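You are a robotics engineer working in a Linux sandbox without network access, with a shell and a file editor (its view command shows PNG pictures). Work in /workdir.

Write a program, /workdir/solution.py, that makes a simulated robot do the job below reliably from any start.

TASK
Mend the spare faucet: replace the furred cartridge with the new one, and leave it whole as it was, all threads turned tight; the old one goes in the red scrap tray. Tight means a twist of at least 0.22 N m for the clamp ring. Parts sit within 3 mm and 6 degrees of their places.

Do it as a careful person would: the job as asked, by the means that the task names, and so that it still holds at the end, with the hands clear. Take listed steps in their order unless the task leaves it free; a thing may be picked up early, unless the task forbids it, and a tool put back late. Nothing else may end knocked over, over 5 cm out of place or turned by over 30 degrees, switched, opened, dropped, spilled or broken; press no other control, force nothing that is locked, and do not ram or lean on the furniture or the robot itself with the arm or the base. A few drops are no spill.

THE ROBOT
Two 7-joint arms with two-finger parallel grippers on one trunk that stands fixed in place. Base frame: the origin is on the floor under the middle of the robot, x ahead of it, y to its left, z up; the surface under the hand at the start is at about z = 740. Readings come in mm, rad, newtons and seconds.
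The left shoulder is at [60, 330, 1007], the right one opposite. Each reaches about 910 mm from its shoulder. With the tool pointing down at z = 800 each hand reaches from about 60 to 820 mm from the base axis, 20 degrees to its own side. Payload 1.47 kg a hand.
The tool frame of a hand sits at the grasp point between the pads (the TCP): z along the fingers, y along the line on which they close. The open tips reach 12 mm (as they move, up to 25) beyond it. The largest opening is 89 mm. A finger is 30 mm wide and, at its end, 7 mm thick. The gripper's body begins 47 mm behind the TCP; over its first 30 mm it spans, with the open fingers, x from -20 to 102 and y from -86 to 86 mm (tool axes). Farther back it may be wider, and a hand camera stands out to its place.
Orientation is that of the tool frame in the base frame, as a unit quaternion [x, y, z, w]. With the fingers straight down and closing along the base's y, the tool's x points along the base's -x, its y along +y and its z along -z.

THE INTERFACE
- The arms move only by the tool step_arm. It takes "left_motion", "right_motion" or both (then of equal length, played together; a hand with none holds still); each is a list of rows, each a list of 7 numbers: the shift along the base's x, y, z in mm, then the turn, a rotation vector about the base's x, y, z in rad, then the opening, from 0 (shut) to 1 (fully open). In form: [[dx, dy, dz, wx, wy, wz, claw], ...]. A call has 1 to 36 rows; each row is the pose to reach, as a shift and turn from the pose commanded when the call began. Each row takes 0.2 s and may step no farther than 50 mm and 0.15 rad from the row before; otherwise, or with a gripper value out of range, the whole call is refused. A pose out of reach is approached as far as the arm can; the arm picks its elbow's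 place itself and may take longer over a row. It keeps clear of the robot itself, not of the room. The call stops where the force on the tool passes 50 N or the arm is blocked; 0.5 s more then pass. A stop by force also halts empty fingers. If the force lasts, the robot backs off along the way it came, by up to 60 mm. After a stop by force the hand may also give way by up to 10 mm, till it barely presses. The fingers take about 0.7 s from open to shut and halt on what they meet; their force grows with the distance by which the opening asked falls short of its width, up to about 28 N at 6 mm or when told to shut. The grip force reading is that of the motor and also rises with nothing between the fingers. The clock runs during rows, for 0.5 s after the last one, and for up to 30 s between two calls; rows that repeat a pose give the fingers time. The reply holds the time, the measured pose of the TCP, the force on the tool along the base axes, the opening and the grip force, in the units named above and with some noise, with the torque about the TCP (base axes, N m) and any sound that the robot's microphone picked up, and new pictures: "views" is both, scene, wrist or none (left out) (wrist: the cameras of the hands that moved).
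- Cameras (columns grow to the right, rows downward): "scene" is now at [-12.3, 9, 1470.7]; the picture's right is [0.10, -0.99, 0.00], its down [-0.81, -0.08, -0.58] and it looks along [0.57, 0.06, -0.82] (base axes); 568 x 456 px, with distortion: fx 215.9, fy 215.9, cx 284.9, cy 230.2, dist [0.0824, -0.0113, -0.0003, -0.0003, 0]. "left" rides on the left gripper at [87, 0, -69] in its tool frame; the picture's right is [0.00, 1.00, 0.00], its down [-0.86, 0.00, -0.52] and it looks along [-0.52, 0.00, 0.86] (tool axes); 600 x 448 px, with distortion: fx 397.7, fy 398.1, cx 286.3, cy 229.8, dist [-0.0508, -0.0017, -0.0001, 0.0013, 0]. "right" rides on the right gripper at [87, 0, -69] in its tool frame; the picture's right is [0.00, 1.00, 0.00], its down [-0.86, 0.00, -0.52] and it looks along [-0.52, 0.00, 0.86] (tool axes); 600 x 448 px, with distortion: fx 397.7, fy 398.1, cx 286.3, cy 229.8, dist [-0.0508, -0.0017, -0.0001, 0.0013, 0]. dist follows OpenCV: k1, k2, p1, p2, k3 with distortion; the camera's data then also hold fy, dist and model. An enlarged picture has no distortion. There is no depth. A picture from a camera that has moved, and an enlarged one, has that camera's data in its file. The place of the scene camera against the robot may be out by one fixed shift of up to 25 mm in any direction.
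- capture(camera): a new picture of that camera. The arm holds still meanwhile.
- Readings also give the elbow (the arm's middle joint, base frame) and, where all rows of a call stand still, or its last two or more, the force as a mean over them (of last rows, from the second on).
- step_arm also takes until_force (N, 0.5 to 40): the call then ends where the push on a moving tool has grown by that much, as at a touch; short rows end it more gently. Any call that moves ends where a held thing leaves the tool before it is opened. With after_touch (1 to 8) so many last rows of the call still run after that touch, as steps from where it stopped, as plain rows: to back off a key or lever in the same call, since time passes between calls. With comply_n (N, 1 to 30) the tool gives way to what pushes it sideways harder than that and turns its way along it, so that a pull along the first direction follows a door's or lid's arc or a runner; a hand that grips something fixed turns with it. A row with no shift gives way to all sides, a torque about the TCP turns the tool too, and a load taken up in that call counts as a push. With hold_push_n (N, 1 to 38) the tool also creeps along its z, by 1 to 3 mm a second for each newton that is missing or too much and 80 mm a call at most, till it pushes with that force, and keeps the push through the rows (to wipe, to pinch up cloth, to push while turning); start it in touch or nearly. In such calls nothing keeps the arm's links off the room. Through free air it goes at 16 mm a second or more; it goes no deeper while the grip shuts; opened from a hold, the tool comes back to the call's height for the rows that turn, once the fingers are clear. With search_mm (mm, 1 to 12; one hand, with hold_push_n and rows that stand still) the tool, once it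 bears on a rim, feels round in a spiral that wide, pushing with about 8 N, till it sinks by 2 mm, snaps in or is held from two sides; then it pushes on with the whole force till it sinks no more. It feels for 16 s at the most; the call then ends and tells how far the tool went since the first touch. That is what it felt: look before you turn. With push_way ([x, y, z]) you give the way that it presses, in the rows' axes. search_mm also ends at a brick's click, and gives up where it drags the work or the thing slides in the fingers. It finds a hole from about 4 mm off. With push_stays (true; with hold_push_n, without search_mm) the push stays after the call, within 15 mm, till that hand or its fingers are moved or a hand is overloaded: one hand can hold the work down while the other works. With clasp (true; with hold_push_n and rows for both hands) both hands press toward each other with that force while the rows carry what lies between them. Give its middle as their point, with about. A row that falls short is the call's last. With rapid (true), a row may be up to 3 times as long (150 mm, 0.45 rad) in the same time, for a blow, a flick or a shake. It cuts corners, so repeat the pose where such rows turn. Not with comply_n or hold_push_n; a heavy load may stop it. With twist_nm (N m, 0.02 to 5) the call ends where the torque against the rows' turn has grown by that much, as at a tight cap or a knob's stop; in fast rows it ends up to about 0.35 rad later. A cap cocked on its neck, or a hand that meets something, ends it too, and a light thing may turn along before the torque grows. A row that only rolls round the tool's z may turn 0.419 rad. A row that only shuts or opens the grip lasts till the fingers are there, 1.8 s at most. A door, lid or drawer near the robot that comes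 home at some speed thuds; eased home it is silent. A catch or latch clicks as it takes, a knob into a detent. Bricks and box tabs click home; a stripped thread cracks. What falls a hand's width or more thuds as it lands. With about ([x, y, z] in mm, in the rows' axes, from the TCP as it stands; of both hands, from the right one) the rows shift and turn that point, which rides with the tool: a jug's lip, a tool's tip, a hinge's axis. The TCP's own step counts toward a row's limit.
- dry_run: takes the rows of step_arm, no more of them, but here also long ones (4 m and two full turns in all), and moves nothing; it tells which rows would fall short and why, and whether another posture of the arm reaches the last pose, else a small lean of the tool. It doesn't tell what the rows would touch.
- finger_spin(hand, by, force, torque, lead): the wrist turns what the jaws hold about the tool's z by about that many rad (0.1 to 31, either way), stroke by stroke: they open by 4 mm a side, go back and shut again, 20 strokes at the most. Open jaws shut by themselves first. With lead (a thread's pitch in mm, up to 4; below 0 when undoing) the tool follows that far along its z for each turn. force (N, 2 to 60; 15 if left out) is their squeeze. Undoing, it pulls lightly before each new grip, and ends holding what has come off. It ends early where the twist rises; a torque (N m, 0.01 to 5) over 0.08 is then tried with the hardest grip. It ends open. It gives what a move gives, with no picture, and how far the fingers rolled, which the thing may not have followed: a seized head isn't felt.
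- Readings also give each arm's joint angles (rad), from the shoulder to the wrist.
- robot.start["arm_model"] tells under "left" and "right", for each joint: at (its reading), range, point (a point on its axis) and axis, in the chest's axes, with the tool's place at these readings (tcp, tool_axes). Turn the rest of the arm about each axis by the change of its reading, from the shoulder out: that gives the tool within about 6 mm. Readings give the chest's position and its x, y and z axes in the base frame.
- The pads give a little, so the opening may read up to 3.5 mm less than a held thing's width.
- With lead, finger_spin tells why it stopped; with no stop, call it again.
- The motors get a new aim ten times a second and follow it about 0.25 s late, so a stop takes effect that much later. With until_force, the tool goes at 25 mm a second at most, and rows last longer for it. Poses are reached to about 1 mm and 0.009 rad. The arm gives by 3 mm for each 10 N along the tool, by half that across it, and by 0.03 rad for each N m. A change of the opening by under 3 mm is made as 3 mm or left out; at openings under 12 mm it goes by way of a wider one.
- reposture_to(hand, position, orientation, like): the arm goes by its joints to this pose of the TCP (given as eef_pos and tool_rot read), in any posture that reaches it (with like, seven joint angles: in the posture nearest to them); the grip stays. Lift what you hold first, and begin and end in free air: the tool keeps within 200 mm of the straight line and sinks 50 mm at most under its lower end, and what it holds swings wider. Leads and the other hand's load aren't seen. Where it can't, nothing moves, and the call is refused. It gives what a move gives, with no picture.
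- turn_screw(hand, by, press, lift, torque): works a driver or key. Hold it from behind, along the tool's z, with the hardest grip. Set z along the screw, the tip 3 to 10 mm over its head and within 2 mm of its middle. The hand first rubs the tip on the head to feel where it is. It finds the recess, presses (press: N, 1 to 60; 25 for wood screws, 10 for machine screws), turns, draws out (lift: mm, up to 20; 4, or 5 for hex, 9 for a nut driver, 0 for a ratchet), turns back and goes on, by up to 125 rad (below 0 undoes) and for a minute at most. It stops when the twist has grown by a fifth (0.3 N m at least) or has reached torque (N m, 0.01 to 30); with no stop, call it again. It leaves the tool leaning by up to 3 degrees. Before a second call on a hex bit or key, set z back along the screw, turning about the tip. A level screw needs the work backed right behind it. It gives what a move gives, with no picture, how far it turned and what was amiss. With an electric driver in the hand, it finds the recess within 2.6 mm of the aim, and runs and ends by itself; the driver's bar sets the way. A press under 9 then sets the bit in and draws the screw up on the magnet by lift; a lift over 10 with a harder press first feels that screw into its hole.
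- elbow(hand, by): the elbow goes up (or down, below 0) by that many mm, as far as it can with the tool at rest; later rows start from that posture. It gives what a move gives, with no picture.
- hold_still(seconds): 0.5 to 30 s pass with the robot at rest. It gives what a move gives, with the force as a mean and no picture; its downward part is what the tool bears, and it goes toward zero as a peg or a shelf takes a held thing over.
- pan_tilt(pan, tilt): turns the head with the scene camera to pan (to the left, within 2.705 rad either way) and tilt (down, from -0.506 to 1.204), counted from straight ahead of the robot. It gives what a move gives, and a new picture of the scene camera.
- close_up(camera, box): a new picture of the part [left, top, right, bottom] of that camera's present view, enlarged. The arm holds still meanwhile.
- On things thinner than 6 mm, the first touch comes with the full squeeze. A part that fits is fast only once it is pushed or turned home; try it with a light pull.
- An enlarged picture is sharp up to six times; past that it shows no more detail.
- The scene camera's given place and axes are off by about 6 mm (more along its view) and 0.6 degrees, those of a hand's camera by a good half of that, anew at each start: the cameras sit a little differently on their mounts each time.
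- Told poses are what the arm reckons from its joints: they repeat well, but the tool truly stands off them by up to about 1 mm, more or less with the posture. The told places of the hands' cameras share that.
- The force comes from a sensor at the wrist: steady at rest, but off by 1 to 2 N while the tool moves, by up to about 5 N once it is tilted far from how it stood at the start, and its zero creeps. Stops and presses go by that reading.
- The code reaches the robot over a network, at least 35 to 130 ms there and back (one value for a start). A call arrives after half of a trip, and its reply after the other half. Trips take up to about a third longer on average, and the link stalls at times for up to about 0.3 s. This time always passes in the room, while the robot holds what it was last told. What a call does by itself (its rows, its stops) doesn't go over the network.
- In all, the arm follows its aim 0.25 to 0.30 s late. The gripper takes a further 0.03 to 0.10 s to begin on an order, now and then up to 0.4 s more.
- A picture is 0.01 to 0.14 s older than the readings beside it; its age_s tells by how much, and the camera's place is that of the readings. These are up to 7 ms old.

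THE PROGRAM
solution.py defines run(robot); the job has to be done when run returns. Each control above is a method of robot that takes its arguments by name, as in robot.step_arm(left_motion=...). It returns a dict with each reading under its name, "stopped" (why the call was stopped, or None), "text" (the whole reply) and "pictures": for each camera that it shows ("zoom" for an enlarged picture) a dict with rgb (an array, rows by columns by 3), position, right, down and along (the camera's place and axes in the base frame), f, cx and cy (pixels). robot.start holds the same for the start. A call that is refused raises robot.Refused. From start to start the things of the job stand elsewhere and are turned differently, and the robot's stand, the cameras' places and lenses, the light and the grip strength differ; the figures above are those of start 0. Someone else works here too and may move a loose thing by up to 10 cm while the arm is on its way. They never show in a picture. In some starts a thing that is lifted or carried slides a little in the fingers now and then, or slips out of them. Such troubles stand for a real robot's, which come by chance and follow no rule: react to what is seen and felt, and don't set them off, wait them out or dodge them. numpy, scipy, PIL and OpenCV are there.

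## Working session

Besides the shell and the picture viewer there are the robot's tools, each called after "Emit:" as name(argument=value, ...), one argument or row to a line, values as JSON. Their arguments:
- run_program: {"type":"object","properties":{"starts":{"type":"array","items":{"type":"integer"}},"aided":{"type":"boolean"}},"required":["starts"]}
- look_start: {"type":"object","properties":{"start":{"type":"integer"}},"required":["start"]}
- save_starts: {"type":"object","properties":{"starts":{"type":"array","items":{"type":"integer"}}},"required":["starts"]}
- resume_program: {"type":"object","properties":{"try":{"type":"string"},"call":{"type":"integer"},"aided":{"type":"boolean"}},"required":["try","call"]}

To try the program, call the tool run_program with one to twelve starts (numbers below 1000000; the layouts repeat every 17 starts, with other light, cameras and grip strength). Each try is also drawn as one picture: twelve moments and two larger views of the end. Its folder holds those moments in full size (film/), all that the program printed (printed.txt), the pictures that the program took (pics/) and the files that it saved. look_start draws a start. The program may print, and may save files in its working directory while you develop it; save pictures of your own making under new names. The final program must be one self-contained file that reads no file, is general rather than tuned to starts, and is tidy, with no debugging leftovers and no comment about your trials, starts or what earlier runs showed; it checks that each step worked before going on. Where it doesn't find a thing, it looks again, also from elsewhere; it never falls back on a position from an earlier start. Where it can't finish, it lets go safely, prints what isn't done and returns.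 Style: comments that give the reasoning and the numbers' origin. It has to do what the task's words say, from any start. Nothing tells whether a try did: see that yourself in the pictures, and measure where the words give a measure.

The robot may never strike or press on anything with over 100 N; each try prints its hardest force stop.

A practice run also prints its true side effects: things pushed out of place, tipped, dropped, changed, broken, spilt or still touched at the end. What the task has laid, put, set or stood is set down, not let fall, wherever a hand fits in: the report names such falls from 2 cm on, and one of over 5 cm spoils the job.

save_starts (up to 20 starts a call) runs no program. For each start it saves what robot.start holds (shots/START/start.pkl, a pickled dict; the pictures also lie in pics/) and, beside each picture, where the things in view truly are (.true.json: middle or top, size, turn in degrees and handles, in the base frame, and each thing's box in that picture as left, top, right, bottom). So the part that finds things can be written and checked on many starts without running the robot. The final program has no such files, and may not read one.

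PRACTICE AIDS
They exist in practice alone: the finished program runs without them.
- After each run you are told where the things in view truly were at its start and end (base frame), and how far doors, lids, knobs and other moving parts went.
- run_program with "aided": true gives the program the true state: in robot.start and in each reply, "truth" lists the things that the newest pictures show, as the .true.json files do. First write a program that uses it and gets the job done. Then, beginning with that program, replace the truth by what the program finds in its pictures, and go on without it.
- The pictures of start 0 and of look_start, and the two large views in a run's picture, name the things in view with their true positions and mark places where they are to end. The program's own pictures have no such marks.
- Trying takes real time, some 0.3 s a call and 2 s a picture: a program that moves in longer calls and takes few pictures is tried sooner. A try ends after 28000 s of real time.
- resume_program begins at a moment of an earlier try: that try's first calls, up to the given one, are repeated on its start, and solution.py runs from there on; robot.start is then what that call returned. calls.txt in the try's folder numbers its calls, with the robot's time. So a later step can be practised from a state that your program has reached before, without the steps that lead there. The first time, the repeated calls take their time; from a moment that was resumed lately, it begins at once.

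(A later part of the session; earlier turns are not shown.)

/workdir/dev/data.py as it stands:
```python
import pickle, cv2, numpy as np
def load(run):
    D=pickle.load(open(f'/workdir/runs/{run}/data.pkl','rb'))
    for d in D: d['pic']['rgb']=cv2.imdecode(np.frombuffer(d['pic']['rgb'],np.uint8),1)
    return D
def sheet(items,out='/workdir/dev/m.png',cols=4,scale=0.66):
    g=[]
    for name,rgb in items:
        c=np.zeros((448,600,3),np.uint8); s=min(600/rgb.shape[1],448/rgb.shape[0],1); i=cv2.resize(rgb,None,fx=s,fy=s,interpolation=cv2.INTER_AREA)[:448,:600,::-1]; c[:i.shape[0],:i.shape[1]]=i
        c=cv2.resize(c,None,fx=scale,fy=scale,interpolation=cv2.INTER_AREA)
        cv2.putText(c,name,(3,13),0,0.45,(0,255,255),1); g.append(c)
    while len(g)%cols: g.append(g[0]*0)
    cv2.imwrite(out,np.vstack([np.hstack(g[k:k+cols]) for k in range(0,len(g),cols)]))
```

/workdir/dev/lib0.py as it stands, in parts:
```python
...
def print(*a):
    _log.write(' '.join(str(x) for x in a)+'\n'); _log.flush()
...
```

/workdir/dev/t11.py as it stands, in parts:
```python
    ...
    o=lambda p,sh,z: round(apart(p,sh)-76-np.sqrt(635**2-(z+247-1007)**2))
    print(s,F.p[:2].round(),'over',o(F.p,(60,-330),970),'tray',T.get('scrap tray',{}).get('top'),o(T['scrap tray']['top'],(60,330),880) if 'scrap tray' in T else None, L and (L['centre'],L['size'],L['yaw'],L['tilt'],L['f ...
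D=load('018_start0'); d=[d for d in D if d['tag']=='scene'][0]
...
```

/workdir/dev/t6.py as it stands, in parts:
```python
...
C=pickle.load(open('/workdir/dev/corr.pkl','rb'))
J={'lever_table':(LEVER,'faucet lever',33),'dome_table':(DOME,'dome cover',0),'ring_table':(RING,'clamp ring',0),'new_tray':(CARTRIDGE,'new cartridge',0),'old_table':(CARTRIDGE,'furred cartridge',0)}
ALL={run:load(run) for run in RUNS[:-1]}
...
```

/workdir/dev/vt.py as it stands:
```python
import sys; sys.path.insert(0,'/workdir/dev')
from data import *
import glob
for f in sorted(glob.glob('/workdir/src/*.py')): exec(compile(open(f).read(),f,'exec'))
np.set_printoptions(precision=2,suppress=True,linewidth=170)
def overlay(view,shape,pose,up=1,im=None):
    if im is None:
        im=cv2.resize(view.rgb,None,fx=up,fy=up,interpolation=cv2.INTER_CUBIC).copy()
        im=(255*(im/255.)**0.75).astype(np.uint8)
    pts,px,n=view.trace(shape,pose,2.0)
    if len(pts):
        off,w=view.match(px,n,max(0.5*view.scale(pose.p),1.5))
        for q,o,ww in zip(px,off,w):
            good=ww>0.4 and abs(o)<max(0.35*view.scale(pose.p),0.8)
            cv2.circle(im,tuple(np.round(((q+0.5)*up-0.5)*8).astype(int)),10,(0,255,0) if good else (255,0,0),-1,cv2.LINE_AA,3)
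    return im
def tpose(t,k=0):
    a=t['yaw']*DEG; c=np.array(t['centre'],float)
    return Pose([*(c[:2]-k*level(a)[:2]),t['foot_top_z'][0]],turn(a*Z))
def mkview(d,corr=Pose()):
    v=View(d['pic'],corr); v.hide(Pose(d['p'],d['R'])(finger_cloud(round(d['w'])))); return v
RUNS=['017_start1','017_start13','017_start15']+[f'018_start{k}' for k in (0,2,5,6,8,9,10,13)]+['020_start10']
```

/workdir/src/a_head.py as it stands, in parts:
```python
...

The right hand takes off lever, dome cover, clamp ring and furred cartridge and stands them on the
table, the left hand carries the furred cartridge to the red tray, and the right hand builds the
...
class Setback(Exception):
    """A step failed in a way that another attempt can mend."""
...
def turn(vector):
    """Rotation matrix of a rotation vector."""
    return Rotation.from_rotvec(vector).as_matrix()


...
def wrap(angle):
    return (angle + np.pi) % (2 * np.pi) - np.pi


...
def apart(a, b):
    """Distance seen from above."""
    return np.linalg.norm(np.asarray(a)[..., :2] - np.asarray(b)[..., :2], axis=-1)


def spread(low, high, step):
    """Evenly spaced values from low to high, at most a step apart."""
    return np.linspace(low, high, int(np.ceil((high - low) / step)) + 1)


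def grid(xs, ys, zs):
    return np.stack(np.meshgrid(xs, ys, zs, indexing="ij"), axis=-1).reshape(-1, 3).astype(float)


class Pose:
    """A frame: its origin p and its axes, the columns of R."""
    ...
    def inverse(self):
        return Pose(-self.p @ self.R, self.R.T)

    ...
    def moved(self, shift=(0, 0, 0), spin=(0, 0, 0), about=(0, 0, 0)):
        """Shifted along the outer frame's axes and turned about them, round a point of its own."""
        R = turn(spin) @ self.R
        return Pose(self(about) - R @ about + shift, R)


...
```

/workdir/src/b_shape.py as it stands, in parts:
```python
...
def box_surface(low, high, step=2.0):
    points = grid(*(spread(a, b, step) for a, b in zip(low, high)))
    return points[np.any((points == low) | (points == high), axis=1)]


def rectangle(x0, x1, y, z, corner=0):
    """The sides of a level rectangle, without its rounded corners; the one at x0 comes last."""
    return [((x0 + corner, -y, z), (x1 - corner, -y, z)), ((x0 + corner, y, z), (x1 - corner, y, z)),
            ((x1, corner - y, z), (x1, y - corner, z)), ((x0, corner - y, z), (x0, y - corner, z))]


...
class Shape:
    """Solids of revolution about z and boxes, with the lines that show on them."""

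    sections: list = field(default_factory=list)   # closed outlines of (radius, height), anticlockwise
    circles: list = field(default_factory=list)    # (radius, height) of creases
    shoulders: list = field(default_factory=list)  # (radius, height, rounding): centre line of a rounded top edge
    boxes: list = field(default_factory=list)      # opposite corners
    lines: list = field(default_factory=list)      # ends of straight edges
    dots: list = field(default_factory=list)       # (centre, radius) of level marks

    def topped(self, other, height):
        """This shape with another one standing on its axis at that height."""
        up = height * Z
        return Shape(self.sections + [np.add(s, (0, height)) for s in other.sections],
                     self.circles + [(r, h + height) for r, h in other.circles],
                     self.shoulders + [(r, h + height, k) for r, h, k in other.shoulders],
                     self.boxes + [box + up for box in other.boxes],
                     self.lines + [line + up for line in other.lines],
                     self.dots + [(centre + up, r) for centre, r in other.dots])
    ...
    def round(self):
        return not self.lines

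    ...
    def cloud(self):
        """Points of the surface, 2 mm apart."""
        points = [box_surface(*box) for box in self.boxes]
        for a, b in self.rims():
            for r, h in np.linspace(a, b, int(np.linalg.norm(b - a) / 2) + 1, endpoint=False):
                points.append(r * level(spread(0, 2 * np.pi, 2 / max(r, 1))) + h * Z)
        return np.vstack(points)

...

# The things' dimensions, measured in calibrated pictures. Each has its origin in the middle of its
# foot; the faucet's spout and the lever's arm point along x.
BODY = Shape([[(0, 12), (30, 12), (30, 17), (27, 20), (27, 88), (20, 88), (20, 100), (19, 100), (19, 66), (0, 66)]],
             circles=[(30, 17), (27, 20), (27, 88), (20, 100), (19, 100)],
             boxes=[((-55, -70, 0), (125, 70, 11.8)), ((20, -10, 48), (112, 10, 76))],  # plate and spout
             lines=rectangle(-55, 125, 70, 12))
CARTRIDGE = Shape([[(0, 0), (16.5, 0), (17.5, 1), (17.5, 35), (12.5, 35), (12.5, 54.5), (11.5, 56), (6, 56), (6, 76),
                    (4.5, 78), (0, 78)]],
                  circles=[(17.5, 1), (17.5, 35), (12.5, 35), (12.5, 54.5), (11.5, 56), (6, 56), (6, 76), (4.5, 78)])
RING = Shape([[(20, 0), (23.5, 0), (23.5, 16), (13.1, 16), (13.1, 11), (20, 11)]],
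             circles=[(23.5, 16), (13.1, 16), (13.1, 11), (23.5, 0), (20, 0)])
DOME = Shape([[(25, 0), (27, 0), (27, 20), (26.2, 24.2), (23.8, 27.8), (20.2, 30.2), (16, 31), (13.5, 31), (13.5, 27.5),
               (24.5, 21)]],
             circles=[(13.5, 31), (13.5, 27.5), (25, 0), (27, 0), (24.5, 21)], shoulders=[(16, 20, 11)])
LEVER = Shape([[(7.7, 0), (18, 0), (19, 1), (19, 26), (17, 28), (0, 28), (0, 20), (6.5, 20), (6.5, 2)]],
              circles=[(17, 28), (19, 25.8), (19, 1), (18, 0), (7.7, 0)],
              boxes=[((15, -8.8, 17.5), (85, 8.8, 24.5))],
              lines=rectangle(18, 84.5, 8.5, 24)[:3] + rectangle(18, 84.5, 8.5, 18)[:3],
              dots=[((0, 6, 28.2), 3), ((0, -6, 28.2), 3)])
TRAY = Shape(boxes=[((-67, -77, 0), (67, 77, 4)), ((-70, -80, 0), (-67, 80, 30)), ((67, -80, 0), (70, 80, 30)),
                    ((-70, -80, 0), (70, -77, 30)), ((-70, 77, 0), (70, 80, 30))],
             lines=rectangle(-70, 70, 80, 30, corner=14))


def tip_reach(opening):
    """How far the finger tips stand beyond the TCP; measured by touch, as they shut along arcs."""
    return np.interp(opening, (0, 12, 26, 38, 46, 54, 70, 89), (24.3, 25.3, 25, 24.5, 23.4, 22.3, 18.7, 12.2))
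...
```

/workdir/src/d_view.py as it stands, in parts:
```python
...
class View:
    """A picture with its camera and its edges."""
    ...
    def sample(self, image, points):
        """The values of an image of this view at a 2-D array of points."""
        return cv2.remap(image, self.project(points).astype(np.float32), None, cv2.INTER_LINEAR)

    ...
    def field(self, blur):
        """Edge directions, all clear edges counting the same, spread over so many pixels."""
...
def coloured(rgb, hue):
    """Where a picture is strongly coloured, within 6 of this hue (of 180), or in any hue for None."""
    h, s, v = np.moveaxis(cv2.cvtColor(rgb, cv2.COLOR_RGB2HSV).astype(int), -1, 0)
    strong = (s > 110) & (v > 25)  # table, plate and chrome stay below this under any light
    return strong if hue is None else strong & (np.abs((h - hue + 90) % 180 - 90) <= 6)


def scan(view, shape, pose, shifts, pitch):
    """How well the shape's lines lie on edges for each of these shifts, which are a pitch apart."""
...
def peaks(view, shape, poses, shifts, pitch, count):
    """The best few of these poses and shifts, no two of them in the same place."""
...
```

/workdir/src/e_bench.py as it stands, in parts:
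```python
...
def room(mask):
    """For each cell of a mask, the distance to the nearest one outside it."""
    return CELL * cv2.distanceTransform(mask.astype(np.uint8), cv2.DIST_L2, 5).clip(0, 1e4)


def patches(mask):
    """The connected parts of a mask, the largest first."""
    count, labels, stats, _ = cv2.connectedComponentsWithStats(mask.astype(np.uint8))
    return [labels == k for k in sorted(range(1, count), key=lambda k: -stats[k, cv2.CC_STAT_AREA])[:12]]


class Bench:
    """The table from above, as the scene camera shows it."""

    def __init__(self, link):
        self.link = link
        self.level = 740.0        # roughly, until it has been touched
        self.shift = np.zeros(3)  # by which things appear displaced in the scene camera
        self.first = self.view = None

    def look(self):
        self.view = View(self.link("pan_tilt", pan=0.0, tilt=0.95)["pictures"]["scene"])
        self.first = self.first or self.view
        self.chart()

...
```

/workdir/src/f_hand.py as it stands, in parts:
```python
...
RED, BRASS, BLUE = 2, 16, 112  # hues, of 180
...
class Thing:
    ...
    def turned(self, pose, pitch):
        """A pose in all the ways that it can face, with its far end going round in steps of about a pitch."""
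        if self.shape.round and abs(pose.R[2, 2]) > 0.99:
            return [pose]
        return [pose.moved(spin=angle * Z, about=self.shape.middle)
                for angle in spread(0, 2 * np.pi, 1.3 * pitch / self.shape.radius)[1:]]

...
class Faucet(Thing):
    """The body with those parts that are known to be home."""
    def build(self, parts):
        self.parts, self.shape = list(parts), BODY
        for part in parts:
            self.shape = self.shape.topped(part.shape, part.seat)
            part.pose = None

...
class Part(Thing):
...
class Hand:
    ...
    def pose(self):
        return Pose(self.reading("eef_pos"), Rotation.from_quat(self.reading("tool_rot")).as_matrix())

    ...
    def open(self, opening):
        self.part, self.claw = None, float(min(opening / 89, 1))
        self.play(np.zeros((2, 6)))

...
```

```bash
cd /workdir; cat > dev/t12.py <<'EOF'
exec(open('/workdir/dev/vt.py').read())
import json,os,time
pics=[]
for run in RUNS[:-1]:
    d=[d for d in load(run) if d['tag']=='scene'][0]; pics.append((run,d['pic'],d['truth']))
def leaf(back,w=210,h=265):
    c=[(0,-w,0),(0,w,0),(back,w,h),(back,-w,h)]
    return Shape(lines=[(c[k],c[k-1]) for k in range(4)],boxes=[((5,-5,0),(10,5,1))])
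items=[]
f=Faucet('f',BODY); f.build([Part('',s,seat=h) for s,h in ((CARTRIDGE,66),(RING,90),(DOME,88),(LEVER,124))])
for run,pic,T in pics:
    v=View(pic); t0=time.time()
    S=grid(spread(250,1000,8),spread(-500,500,8),[0])
    sh=leaf(112)
    P=peaks(v,sh,[Pose((0,0,740),turn(a*Z)) for a in spread(-45*DEG,45*DEG,2*DEG)],S,8,2)
    sc=[scan(v,sh,p,np.zeros((1,3)),8)[0] for p in P]
    best=max((scan(v,leaf(b,w,h),P[0].moved(spin=a*DEG*Z),grid(spread(-8,8,2),spread(-8,8,2),[0]),2.5).max(),b,w,h) for b in (100,110,120) for w in (205,210) for h in (255,260,265) for a in (-1,0,1))
    t1=time.time()
    Q=peaks(v,f.shape,f.turned(Pose((0,0,740)),8),S,8,3); t2=time.time()
    F=tpose(T['spare faucet'],35)
    print(run,np.round(sc,1),P[0].p,round(P[0].yaw/DEG),'gap',round(-P[0].inverse(F.p)[0]),best,round(t1-t0,1),'faucet',[(round(apart(q.p,F.p)),round(wrap(q.yaw-F.yaw)/DEG),round(scan(v,f.shape,q,np.zeros((1,3)),8)[0],1)) for q in Q],round(t2-t1,1))
    im=overlay(v,sh,P[0],2); im=overlay(v,f.shape,Q[0],2,im); items.append((run,im[120:568,260:860]))
sheet(items,cols=4,scale=0.66)
EOF
python3 dev/t12.py
```

```text
017_start1 [2.8 2. ] [792.55  52.   740.  ] 13 gap 268 (np.float64(7.1114302560015785), 120, 205, 265) 4.3 faucet [(2, 0, np.float64(2.5)), (350, 69, np.float64(1.6)), (141, -17, np.float64(1.1))] 10.9
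017_start13 [3.  1.6] [864.36 -20.   740.  ] -7 gap 179 (np.float64(7.336468328761395), 120, 210, 265) 3.7 faucet [(219, 85, np.float64(0.9)), (193, 80, np.float64(1.2)), (361, 89, np.float64(1.6))] 9.6
017_start15 [1.8 1.8] [265.96 -68.   740.  ] 1 gap -240 (np.float64(5.283971680582128), 110, 210, 260) 4.7 faucet [(13, 2, np.float64(1.9)), (329, 98, np.float64(1.5)), (177, 80, np.float64(1.5))] 13.2
018_start0 [2.9 2.2] [696.81   4.   740.  ] 9 gap 188 (np.float64(7.964723178161697), 110, 205, 265) 5.2 faucet [(266, 104, np.float64(1.3)), (4, 0, np.float64(2.3)), (244, 104, np.float64(1.7))] 12.7
018_start2 [2.  1.7] [ 656.91 -388.    740.  ] 1 gap 21 (np.float64(4.842517620033986), 120, 205, 255) 3.1 faucet [(242, 87, np.float64(1.3)), (264, 87, np.float64(0.7)), (220, 87, np.float64(1.1))] 7.0
018_start5 [3.5 2.6] [736.7  -4.  740. ] 9 gap 190 (np.float64(9.00753677186916), 120, 210, 265) 4.7 faucet [(23, 2, np.float64(2.4)), (341, 93, np.float64(1.5)), (250, 93, np.float64(1.3))] 11.6
018_start6 [1.5 1.5] [ 672.87 -412.    740.  ] 1 gap 28 (np.float64(3.75837003506207), 120, 210, 265) 2.4 faucet [(373, -175, np.float64(0.3)), (314, -175, np.float64(0.3)), (290, 85, np.float64(1.3))] 2.8
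018_start8 [2.4 2.1] [688.83 108.   740.  ] 5 gap 167 (np.float64(5.824248095910567), 110, 210, 265) 4.4 faucet [(28, -1, np.float64(1.9)), (165, -10, np.float64(1.2)), (207, 77, np.float64(1.5))] 10.8
018_start9 [1.5 1.2] [ 688.83 -444.    740.  ] 1 gap 21 (np.float64(3.99154705468426), 120, 210, 260) 1.7 faucet [] 0.4Traceback (most recent call last):
  File "/workdir/dev/t12.py", line 22, in <module>
    im=overlay(v,sh,P[0],2); im=overlay(v,f.shape,Q[0],2,im); items.append((run,im[120:568,260:860]))
                                                  ~^^^
IndexError: list index out of range
```

View /workdir/dev/m.png

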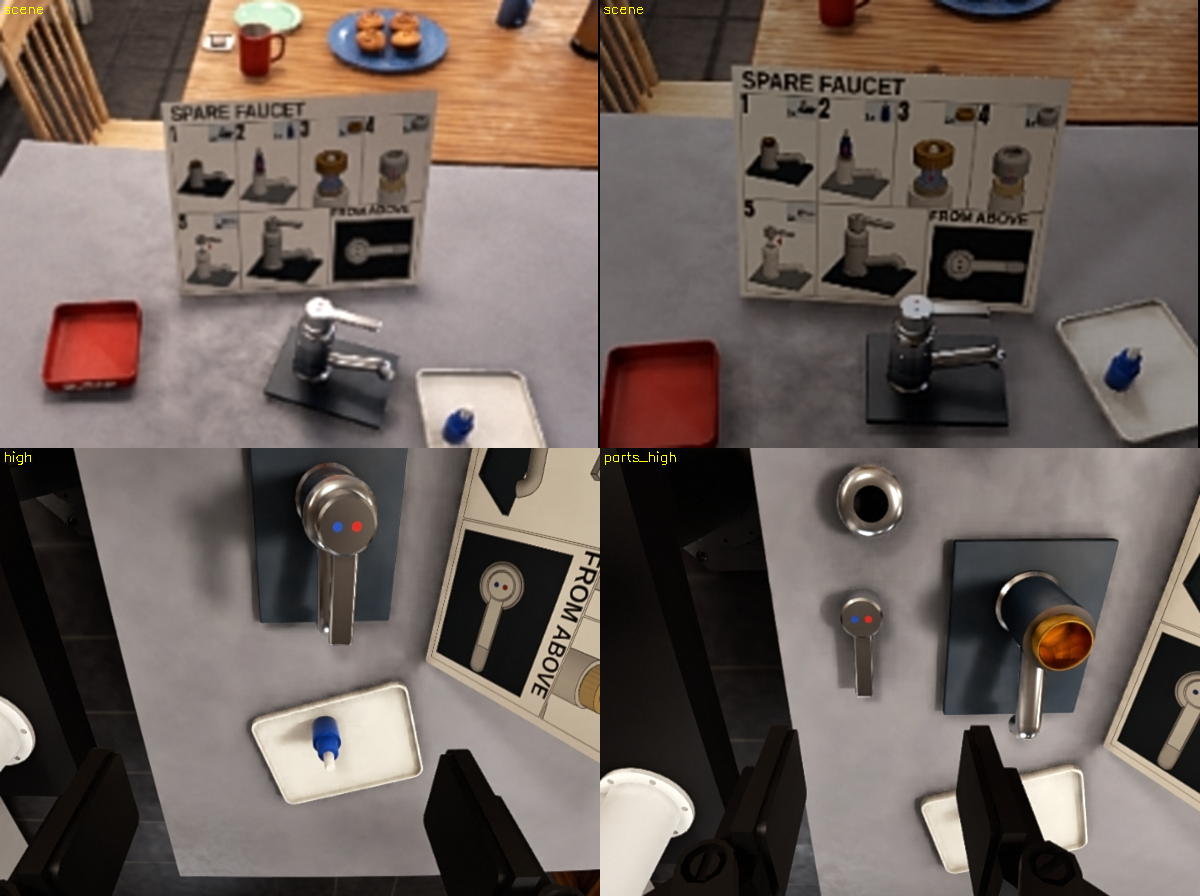

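```bash
cd /workdir; sed -i 's/S=grid(spread(250,1000,8),spread(-500,500,8),\[0\])/S=grid(spread(-300,400,8),spread(-400,400,8),[0])/; s/Pose((0,0,740)/Pose((650,0,740)/g; s/leaf(112)/leaf(116)/; s/round(scan(v,f.shape,q,np.zeros((1,3)),8)\[0\],1)/float(round(scan(v,f.shape,q,np.zeros((1,3)),8)[0],1))/' dev/t12.py; python3 dev/t12.py
```

```text
017_start1 [2.9 2.2] [795.45  56.   740.  ] 13 gap 272 (np.float64(7.132275074824957), 120, 205, 265) 4.0 faucet [(4, 0, 2.3), (420, -113, 1.8), (332, 117, 1.6)] 9.4
017_start13 [3.3 2.4] [867.05 -16.   740.  ] -9 gap 178 (np.float64(7.733856259547378), 120, 205, 265) 3.9 faucet [(20, 2, 1.9), (307, -180, 1.4), (13, -2, 1.5)] 9.3
017_start15 [2.3 2. ] [652.27   0.   740.  ] -3 gap 144 (np.float64(5.758833454353677), 120, 205, 265) 3.9 faucet [(11, -2, 2.1), (15, 2, 1.4), (273, -171, 1.3)] 9.2
018_start0 [3.1 2.2] [700.   0. 740.] 9 gap 191 (np.float64(7.995442543695602), 110, 205, 265) 4.0 faucet [(10, 0, 2.3), (345, 113, 1.9), (513, -152, 1.6)] 9.2
018_start2 [2.3 2.1] [851.14 -16.   740.  ] -7 gap 214 (np.float64(5.764483783984718), 120, 205, 260) 3.7 faucet [(23, 0, 2.2), (240, 178, 1.5), (20, 0, 1.5)] 9.1
018_start5 [3.6 2.6] [731.82  -8.   740.  ] 11 gap 186 (np.float64(8.954184749144996), 120, 210, 265) 3.8 faucet [(23, -2, 2.1), (314, -89, 1.6), (333, 97, 1.5)] 9.3
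018_start6 [2.7 1.9] [906.82 -40.   740.  ] -15 gap 249 (np.float64(6.251628192548438), 120, 210, 265) 4.3 faucet [(11, 3, 1.9), (274, 172, 1.6), (360, -97, 1.6)] 9.6
018_start8 [2.5 2.4] [684.09 104.   740.  ] 7 gap 164 (np.float64(5.73945696853212), 120, 210, 265) 4.1 faucet [(30, -1, 2.4), (323, 103, 1.4), (212, 81, 1.5)] 9.8
018_start9 [2.9 2.4] [890.91 -80.   740.  ] 5 gap 227 (np.float64(7.2519305444849875), 110, 205, 265) 4.1 faucet [(3, -2, 2.3), (268, -180, 1.5), (385, -98, 1.6)] 9.5
018_start10 [3.4 2.5] [ 739.77 -136.    740.  ] -17 gap 193 (np.float64(8.158167198232311), 120, 210, 265) 4.0 faucet [(23, 0, 1.8), (214, 178, 1.6), (217, 87, 1.5)] 9.7
018_start13 [3.3 2.4] [867.05 -16.   740.  ] -9 gap 178 (np.float64(7.733856259547378), 120, 205, 265) 4.1 faucet [(20, 2, 1.9), (307, -180, 1.4), (13, -2, 1.5)] 10.1
```

View /workdir/dev/m.png

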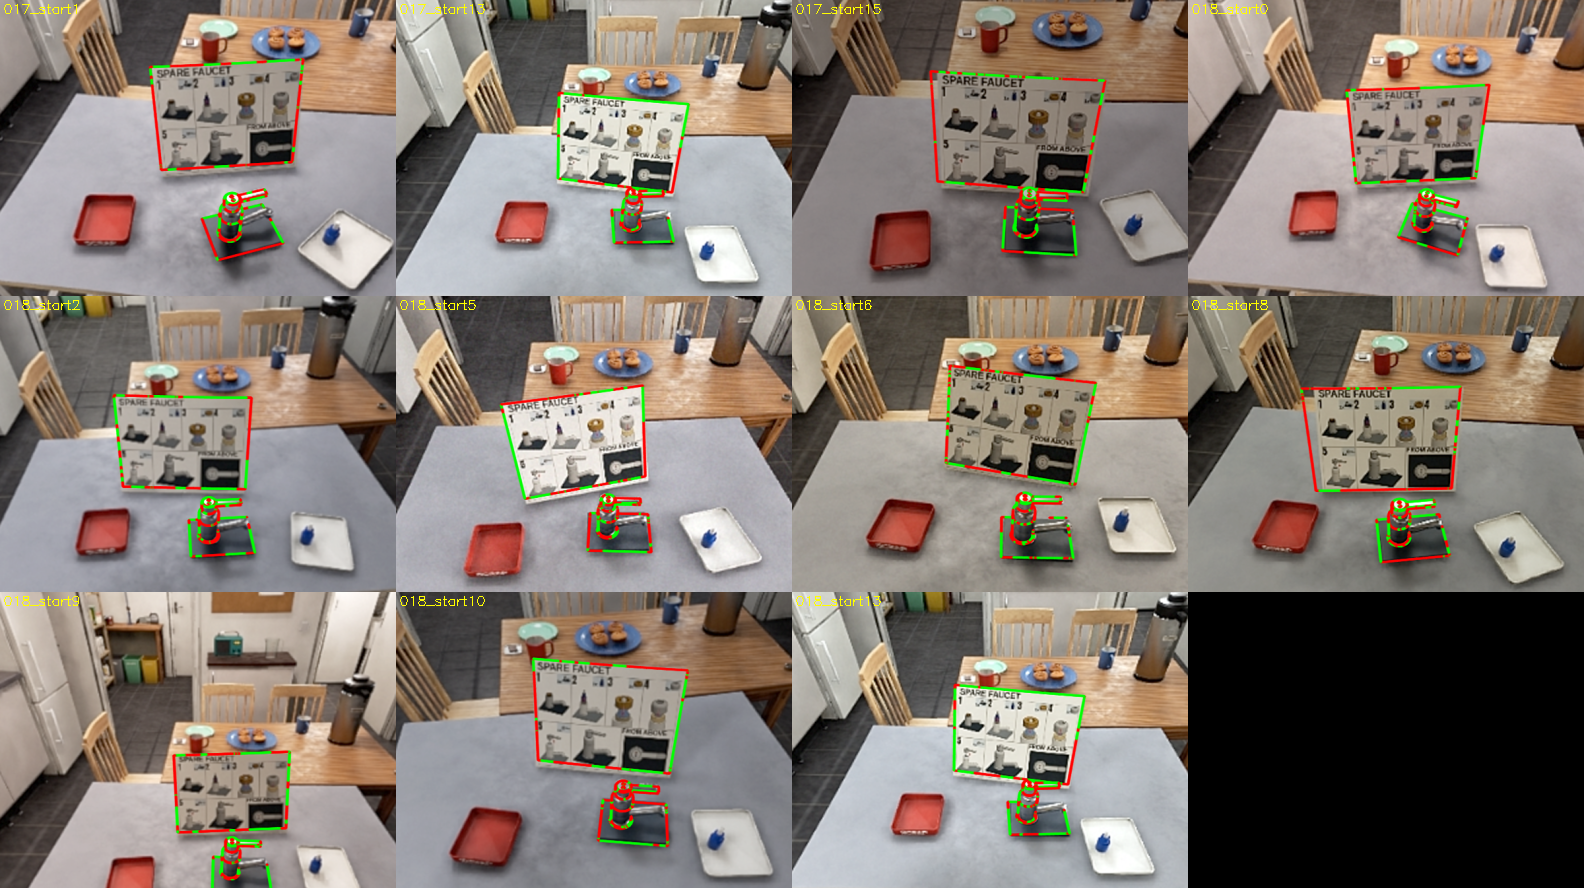

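```bash
cd /workdir; python3 - <<'EOF'
p='src/b_shape.py'; s=open(p).read()
s=s.replace('''    dots: list = field(default_factory=list)       # (centre, radius) of level marks
''','''    dots: list = field(default_factory=list)       # (centre, radius) of level marks
    sheets: list = field(default_factory=list)     # two straight edges with a flat sheet between them
''')
s=s.replace('''        points = [box_surface(*box) for box in self.boxes]
''','''        points = [box_surface(*box) for box in self.boxes]
        points += [np.linspace(np.linspace(*a, 240), np.linspace(*b, 240), 160).reshape(-1, 3) for a, b in self.sheets]
''')
s=s.replace('''             lines=rectangle(-70, 70, 80, 30, corner=14))
''','''             lines=rectangle(-70, 70, 80, 30, corner=14))
# The leaflet is an A3 card that leans back by 27 degrees; the frame of its print shows just over its foot.
FOOT, FRAME, HEAD = (((x, -210, z), (x, 210, z)) for x, z in ((0, 0), (6, 12), (135, 265)))
LEAFLET = Shape(lines=[FOOT, FRAME, HEAD, *zip(FOOT, HEAD)], sheets=[(FOOT, HEAD)])
''')
open(p,'w').write(s)
EOF
mv src/f_hand.py src/e_hand.py; rm src/e_bench.py
cat > src/f_bench.py <<'EOF'


# ------------------------------------------------------------------------------------------- table

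CELL = 2  # mm
CELLS = grid(np.arange(150, 1050, CELL), np.arange(-800, 800, CELL), [0]).reshape(450, 800, 3)  # all within reach


def cells_of(points):
    index = ((points[..., :2] - CELLS[0, 0, :2]) / CELL + 0.5).astype(int).clip(0, np.subtract(CELLS.shape[:2], 1))
    return index[..., 0], index[..., 1]


def room(mask):
    """For each cell of a mask, the distance to the nearest one outside it."""
    return CELL * cv2.distanceTransform(mask.astype(np.uint8), cv2.DIST_L2, 5).clip(0, 1e4)


def patches(mask):
    """The connected parts of a mask, the largest first."""
    count, labels, stats, _ = cv2.connectedComponentsWithStats(mask.astype(np.uint8))
    return [labels == k for k in sorted(range(1, count), key=lambda k: -stats[k, cv2.CC_STAT_AREA])[:8]]


class Bench:
    """The table from above, as the scene camera shows it."""

    def __init__(self, link):
        self.link = link
        self.level = 740.0        # roughly, until it has been touched
        self.shift = np.zeros(3)  # by which things appear displaced in the scene camera
        self.first = None

    def look(self, anchor=None):
        """Takes a new picture. On an anchor, a thing that a hand has just seen, the camera's error is measured."""
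        self.view = View(self.link("pan_tilt", pan=0.0, tilt=0.95)["pictures"]["scene"])
        if anchor:
            across = spread(-48, 48, 3)  # 25 mm of fixed shift, and the mount's play seen from 0.9 m
            for seen in peaks(self.view, anchor.shape, [anchor.pose], grid(across, across, [0]), 3, 1):
                self.shift, self.first = seen.p - anchor.pose.p, None
        self.rgb = self.view.sample(self.view.rgb, CELLS + self.level * Z + self.shift)
        self.first = self.rgb if self.first is None else self.first
        self.chart()

    def chart(self):
        """The free top is made of large areas without edges, and the table is their hull."""
        shade = np.log(cv2.GaussianBlur(self.rgb.astype(np.float32), (0, 0), 2) + 15)
        slope = np.hypot(*np.gradient(shade, CELL, axis=(0, 1))).max(axis=2)
        # The limit is a step of 9 % under that blur. Areas are larger than a tray and don't connect through chinks.
        areas = [area for area in patches(room(slope < 0.009) > 14) if area.sum() * CELL ** 2 > 200 ** 2]
        if not areas:
            raise Setback("no table is in sight")
        ahead = apart(CELLS, (600, 0)) < 400
        tone = np.median(shade[max(areas, key=lambda area: area[ahead].sum())])
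        self.free = room(~np.any([area for area in areas if abs(np.median(shade[area]) - tone) < 0.4], axis=0)) < 20
        hull = cv2.convexHull(cv2.findNonZero(self.free.astype(np.uint8)))
        self.table = cv2.fillConvexPoly(np.zeros(self.free.shape, np.uint8), hull, 1) > 0

    def places(self, mask, step):
        """Points of the table top within a mask, about a step apart."""
        every = slice(None, None, round(step / CELL))
        return CELLS[every, every][(mask & self.table)[every, every]] + self.level * Z

    def poses_of(self, shape, yaws):
        """Where a large thing may stand, the likeliest place first."""
        middle = np.array([650, 0, self.level])
        shifts = self.places(room(self.free) < 20, 8) + self.shift - middle
        near = grid(spread(-8, 8, 2), spread(-8, 8, 2), [0])
        rough = peaks(self.view, shape, [Pose(middle, turn(yaw * Z)) for yaw in yaws], shifts, 8, 4)
        rough.sort(key=lambda pose: -scan(self.view, shape, pose, near, 2.5).max())
        return [pose.moved(-self.shift) for pose in rough]

    def hints(self, thing):
        """Where the picture suggests a thing: the faucet by its lines, others by their colour or by a change."""
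        if isinstance(thing, Faucet):
            return [pose.p for pose in self.poses_of(thing.shape, spread(-np.pi, np.pi, 4 * DEG))]
        change = cv2.GaussianBlur(cv2.absdiff(self.rgb, self.first).max(axis=2), (0, 0), 3)
        mask = change > 0.15 * np.median(self.rgb[self.free]) if thing.hue is None else coloured(self.rgb, thing.hue)
        return [CELLS[patch].mean(axis=0) + self.level * Z for patch in patches(room(mask & self.table) > 4)]
EOF
cat > dev/t10.py <<'EOF'
exec(open('/workdir/dev/vt.py').read())
import json,os,time
g=[]; pics=[]
for run in RUNS[:-1]:
    d=[d for d in load(run) if d['tag']=='scene'][0]; pics.append((run,d['pic'],d['truth']))
for run,pic,T in pics[:16]:
    b=Bench(lambda *a,**k:{'pictures':{'scene':pic}}); t0=time.time(); b.look(); t1=time.time()
    f=Faucet('f',BODY); f.build([Part('',s,seat=h) for s,h in ((CARTRIDGE,66),(RING,90),(DOME,88),(LEVER,124))])
    hs=[b.hints(f),b.hints(Thing('',TRAY,RED)),b.hints(Thing('',CARTRIDGE,BLUE))]; t2=time.time()
    f.pose=tpose(T['spare faucet'],35); b.look(f)
    L=b.poses_of(LEAFLET,spread(-45*DEG,45*DEG,2*DEG)); t3=time.time()
    im=b.rgb.copy(); im[b.free]=im[b.free]*0.7+(0,60,0); im[~b.table]//=3; im[cells_of(L[0](LEAFLET.cloud[::5]))]=(255,0,0)
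    print(run,b.shift,[(len(h),(h[0][:2]-np.array(T[n].get('centre',T[n].get('top'))[:2])).round() if h and n in T else None) for h,n in zip(hs,('dome cover','scrap tray','new cartridge'))], [round(-l.inverse(f.pose.p)[0]) for l in L],np.diff([t0,t1,t2,t3]))
    for n,t in T.items():
        c=cells_of(np.array(t.get('centre',t.get('top')),float)); cv2.circle(im,(int(c[1]),int(c[0])),4,(255,255,0),-1)
    im=cv2.resize(im[::-1,::-1,::-1],None,fx=.5,fy=.5,interpolation=cv2.INTER_AREA)
    cv2.putText(im,run,(4,14),0,0.5,(0,255,255)); g.append(im)
while len(g)%4: g.append(g[0]*0)
cv2.imwrite('dev/m.png',np.vstack([np.hstack(g[k:k+4]) for k in range(0,len(g),4)]))
EOF
python3 dev/t10.py
```

```text
017_start1 [ 3. -3.  0.] [(4, array([ 3., -3.])), (1, array([12.,  5.])), (1, array([ 23., -11.]))] [247, 199, 196, 207] [0.1  9.14 3.82]
017_start13 [-15.   9.   0.] [(4, array([-23.,  10.])), (1, array([ 1., 14.])), (1, array([5., 1.]))] [174, 180, 180, 173] [0.08 6.92 3.16]
017_start15 [-6.  6.  0.] [(4, array([-3.,  4.])), (1, array([8., 7.])), (1, array([15., -2.]))] [132, 132, 136, 131] [0.08 9.7  4.09]
018_start0 [-3.  6.  0.] [(4, array([-3.,  4.])), (4, array([9., 6.])), (1, array([13., -1.]))] [174, 170, 150, 126] [0.08 8.37 4.49]
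018_start2 [-15. -18.   0.] [(4, array([-17., -13.])), (1, array([  1., -16.])), (1, array([  5., -26.]))] [204, 209, 212, 204] [0.08 7.96 3.51]
018_start5 [-21.   9.   0.] [(4, array([-20.,  11.])), (1, array([-2., 17.])), (1, array([-4.,  1.]))] [185, 182, 201, 188] [0.08 9.51 4.24]
018_start6 [-6.  6.  0.] [(4, array([-10.,   5.])), (2, array([8., 8.])), (1, array([16., -7.]))] [244, 251, 242, 238] [0.08 7.58 3.5 ]
018_start8 [-33.   3.   0.] [(4, array([-33.,   3.])), (1, array([-13.,   3.])), (1, array([-13.,   6.]))] [186, 188, 184, 182] [0.08 9.35 3.85]
018_start9 [0. 0. 0.] [(4, array([ 0., -2.])), (1, array([20.,  1.])), (1, array([26., -8.]))] [204, 152, 175, 224] [0.08 7.23 3.34]
018_start10 [-21.  -3.   0.] [(4, array([-18.,  -8.])), (1, array([-2., -3.])), (1, array([  0., -17.]))] [195, 196, 202, 196] [0.09 9.06 3.4 ]
018_start13 [-15.   9.   0.] [(4, array([-23.,  10.])), (1, array([ 1., 14.])), (1, array([5., 1.]))] [174, 180, 180, 173] [0.07 6.31 3.02]
```

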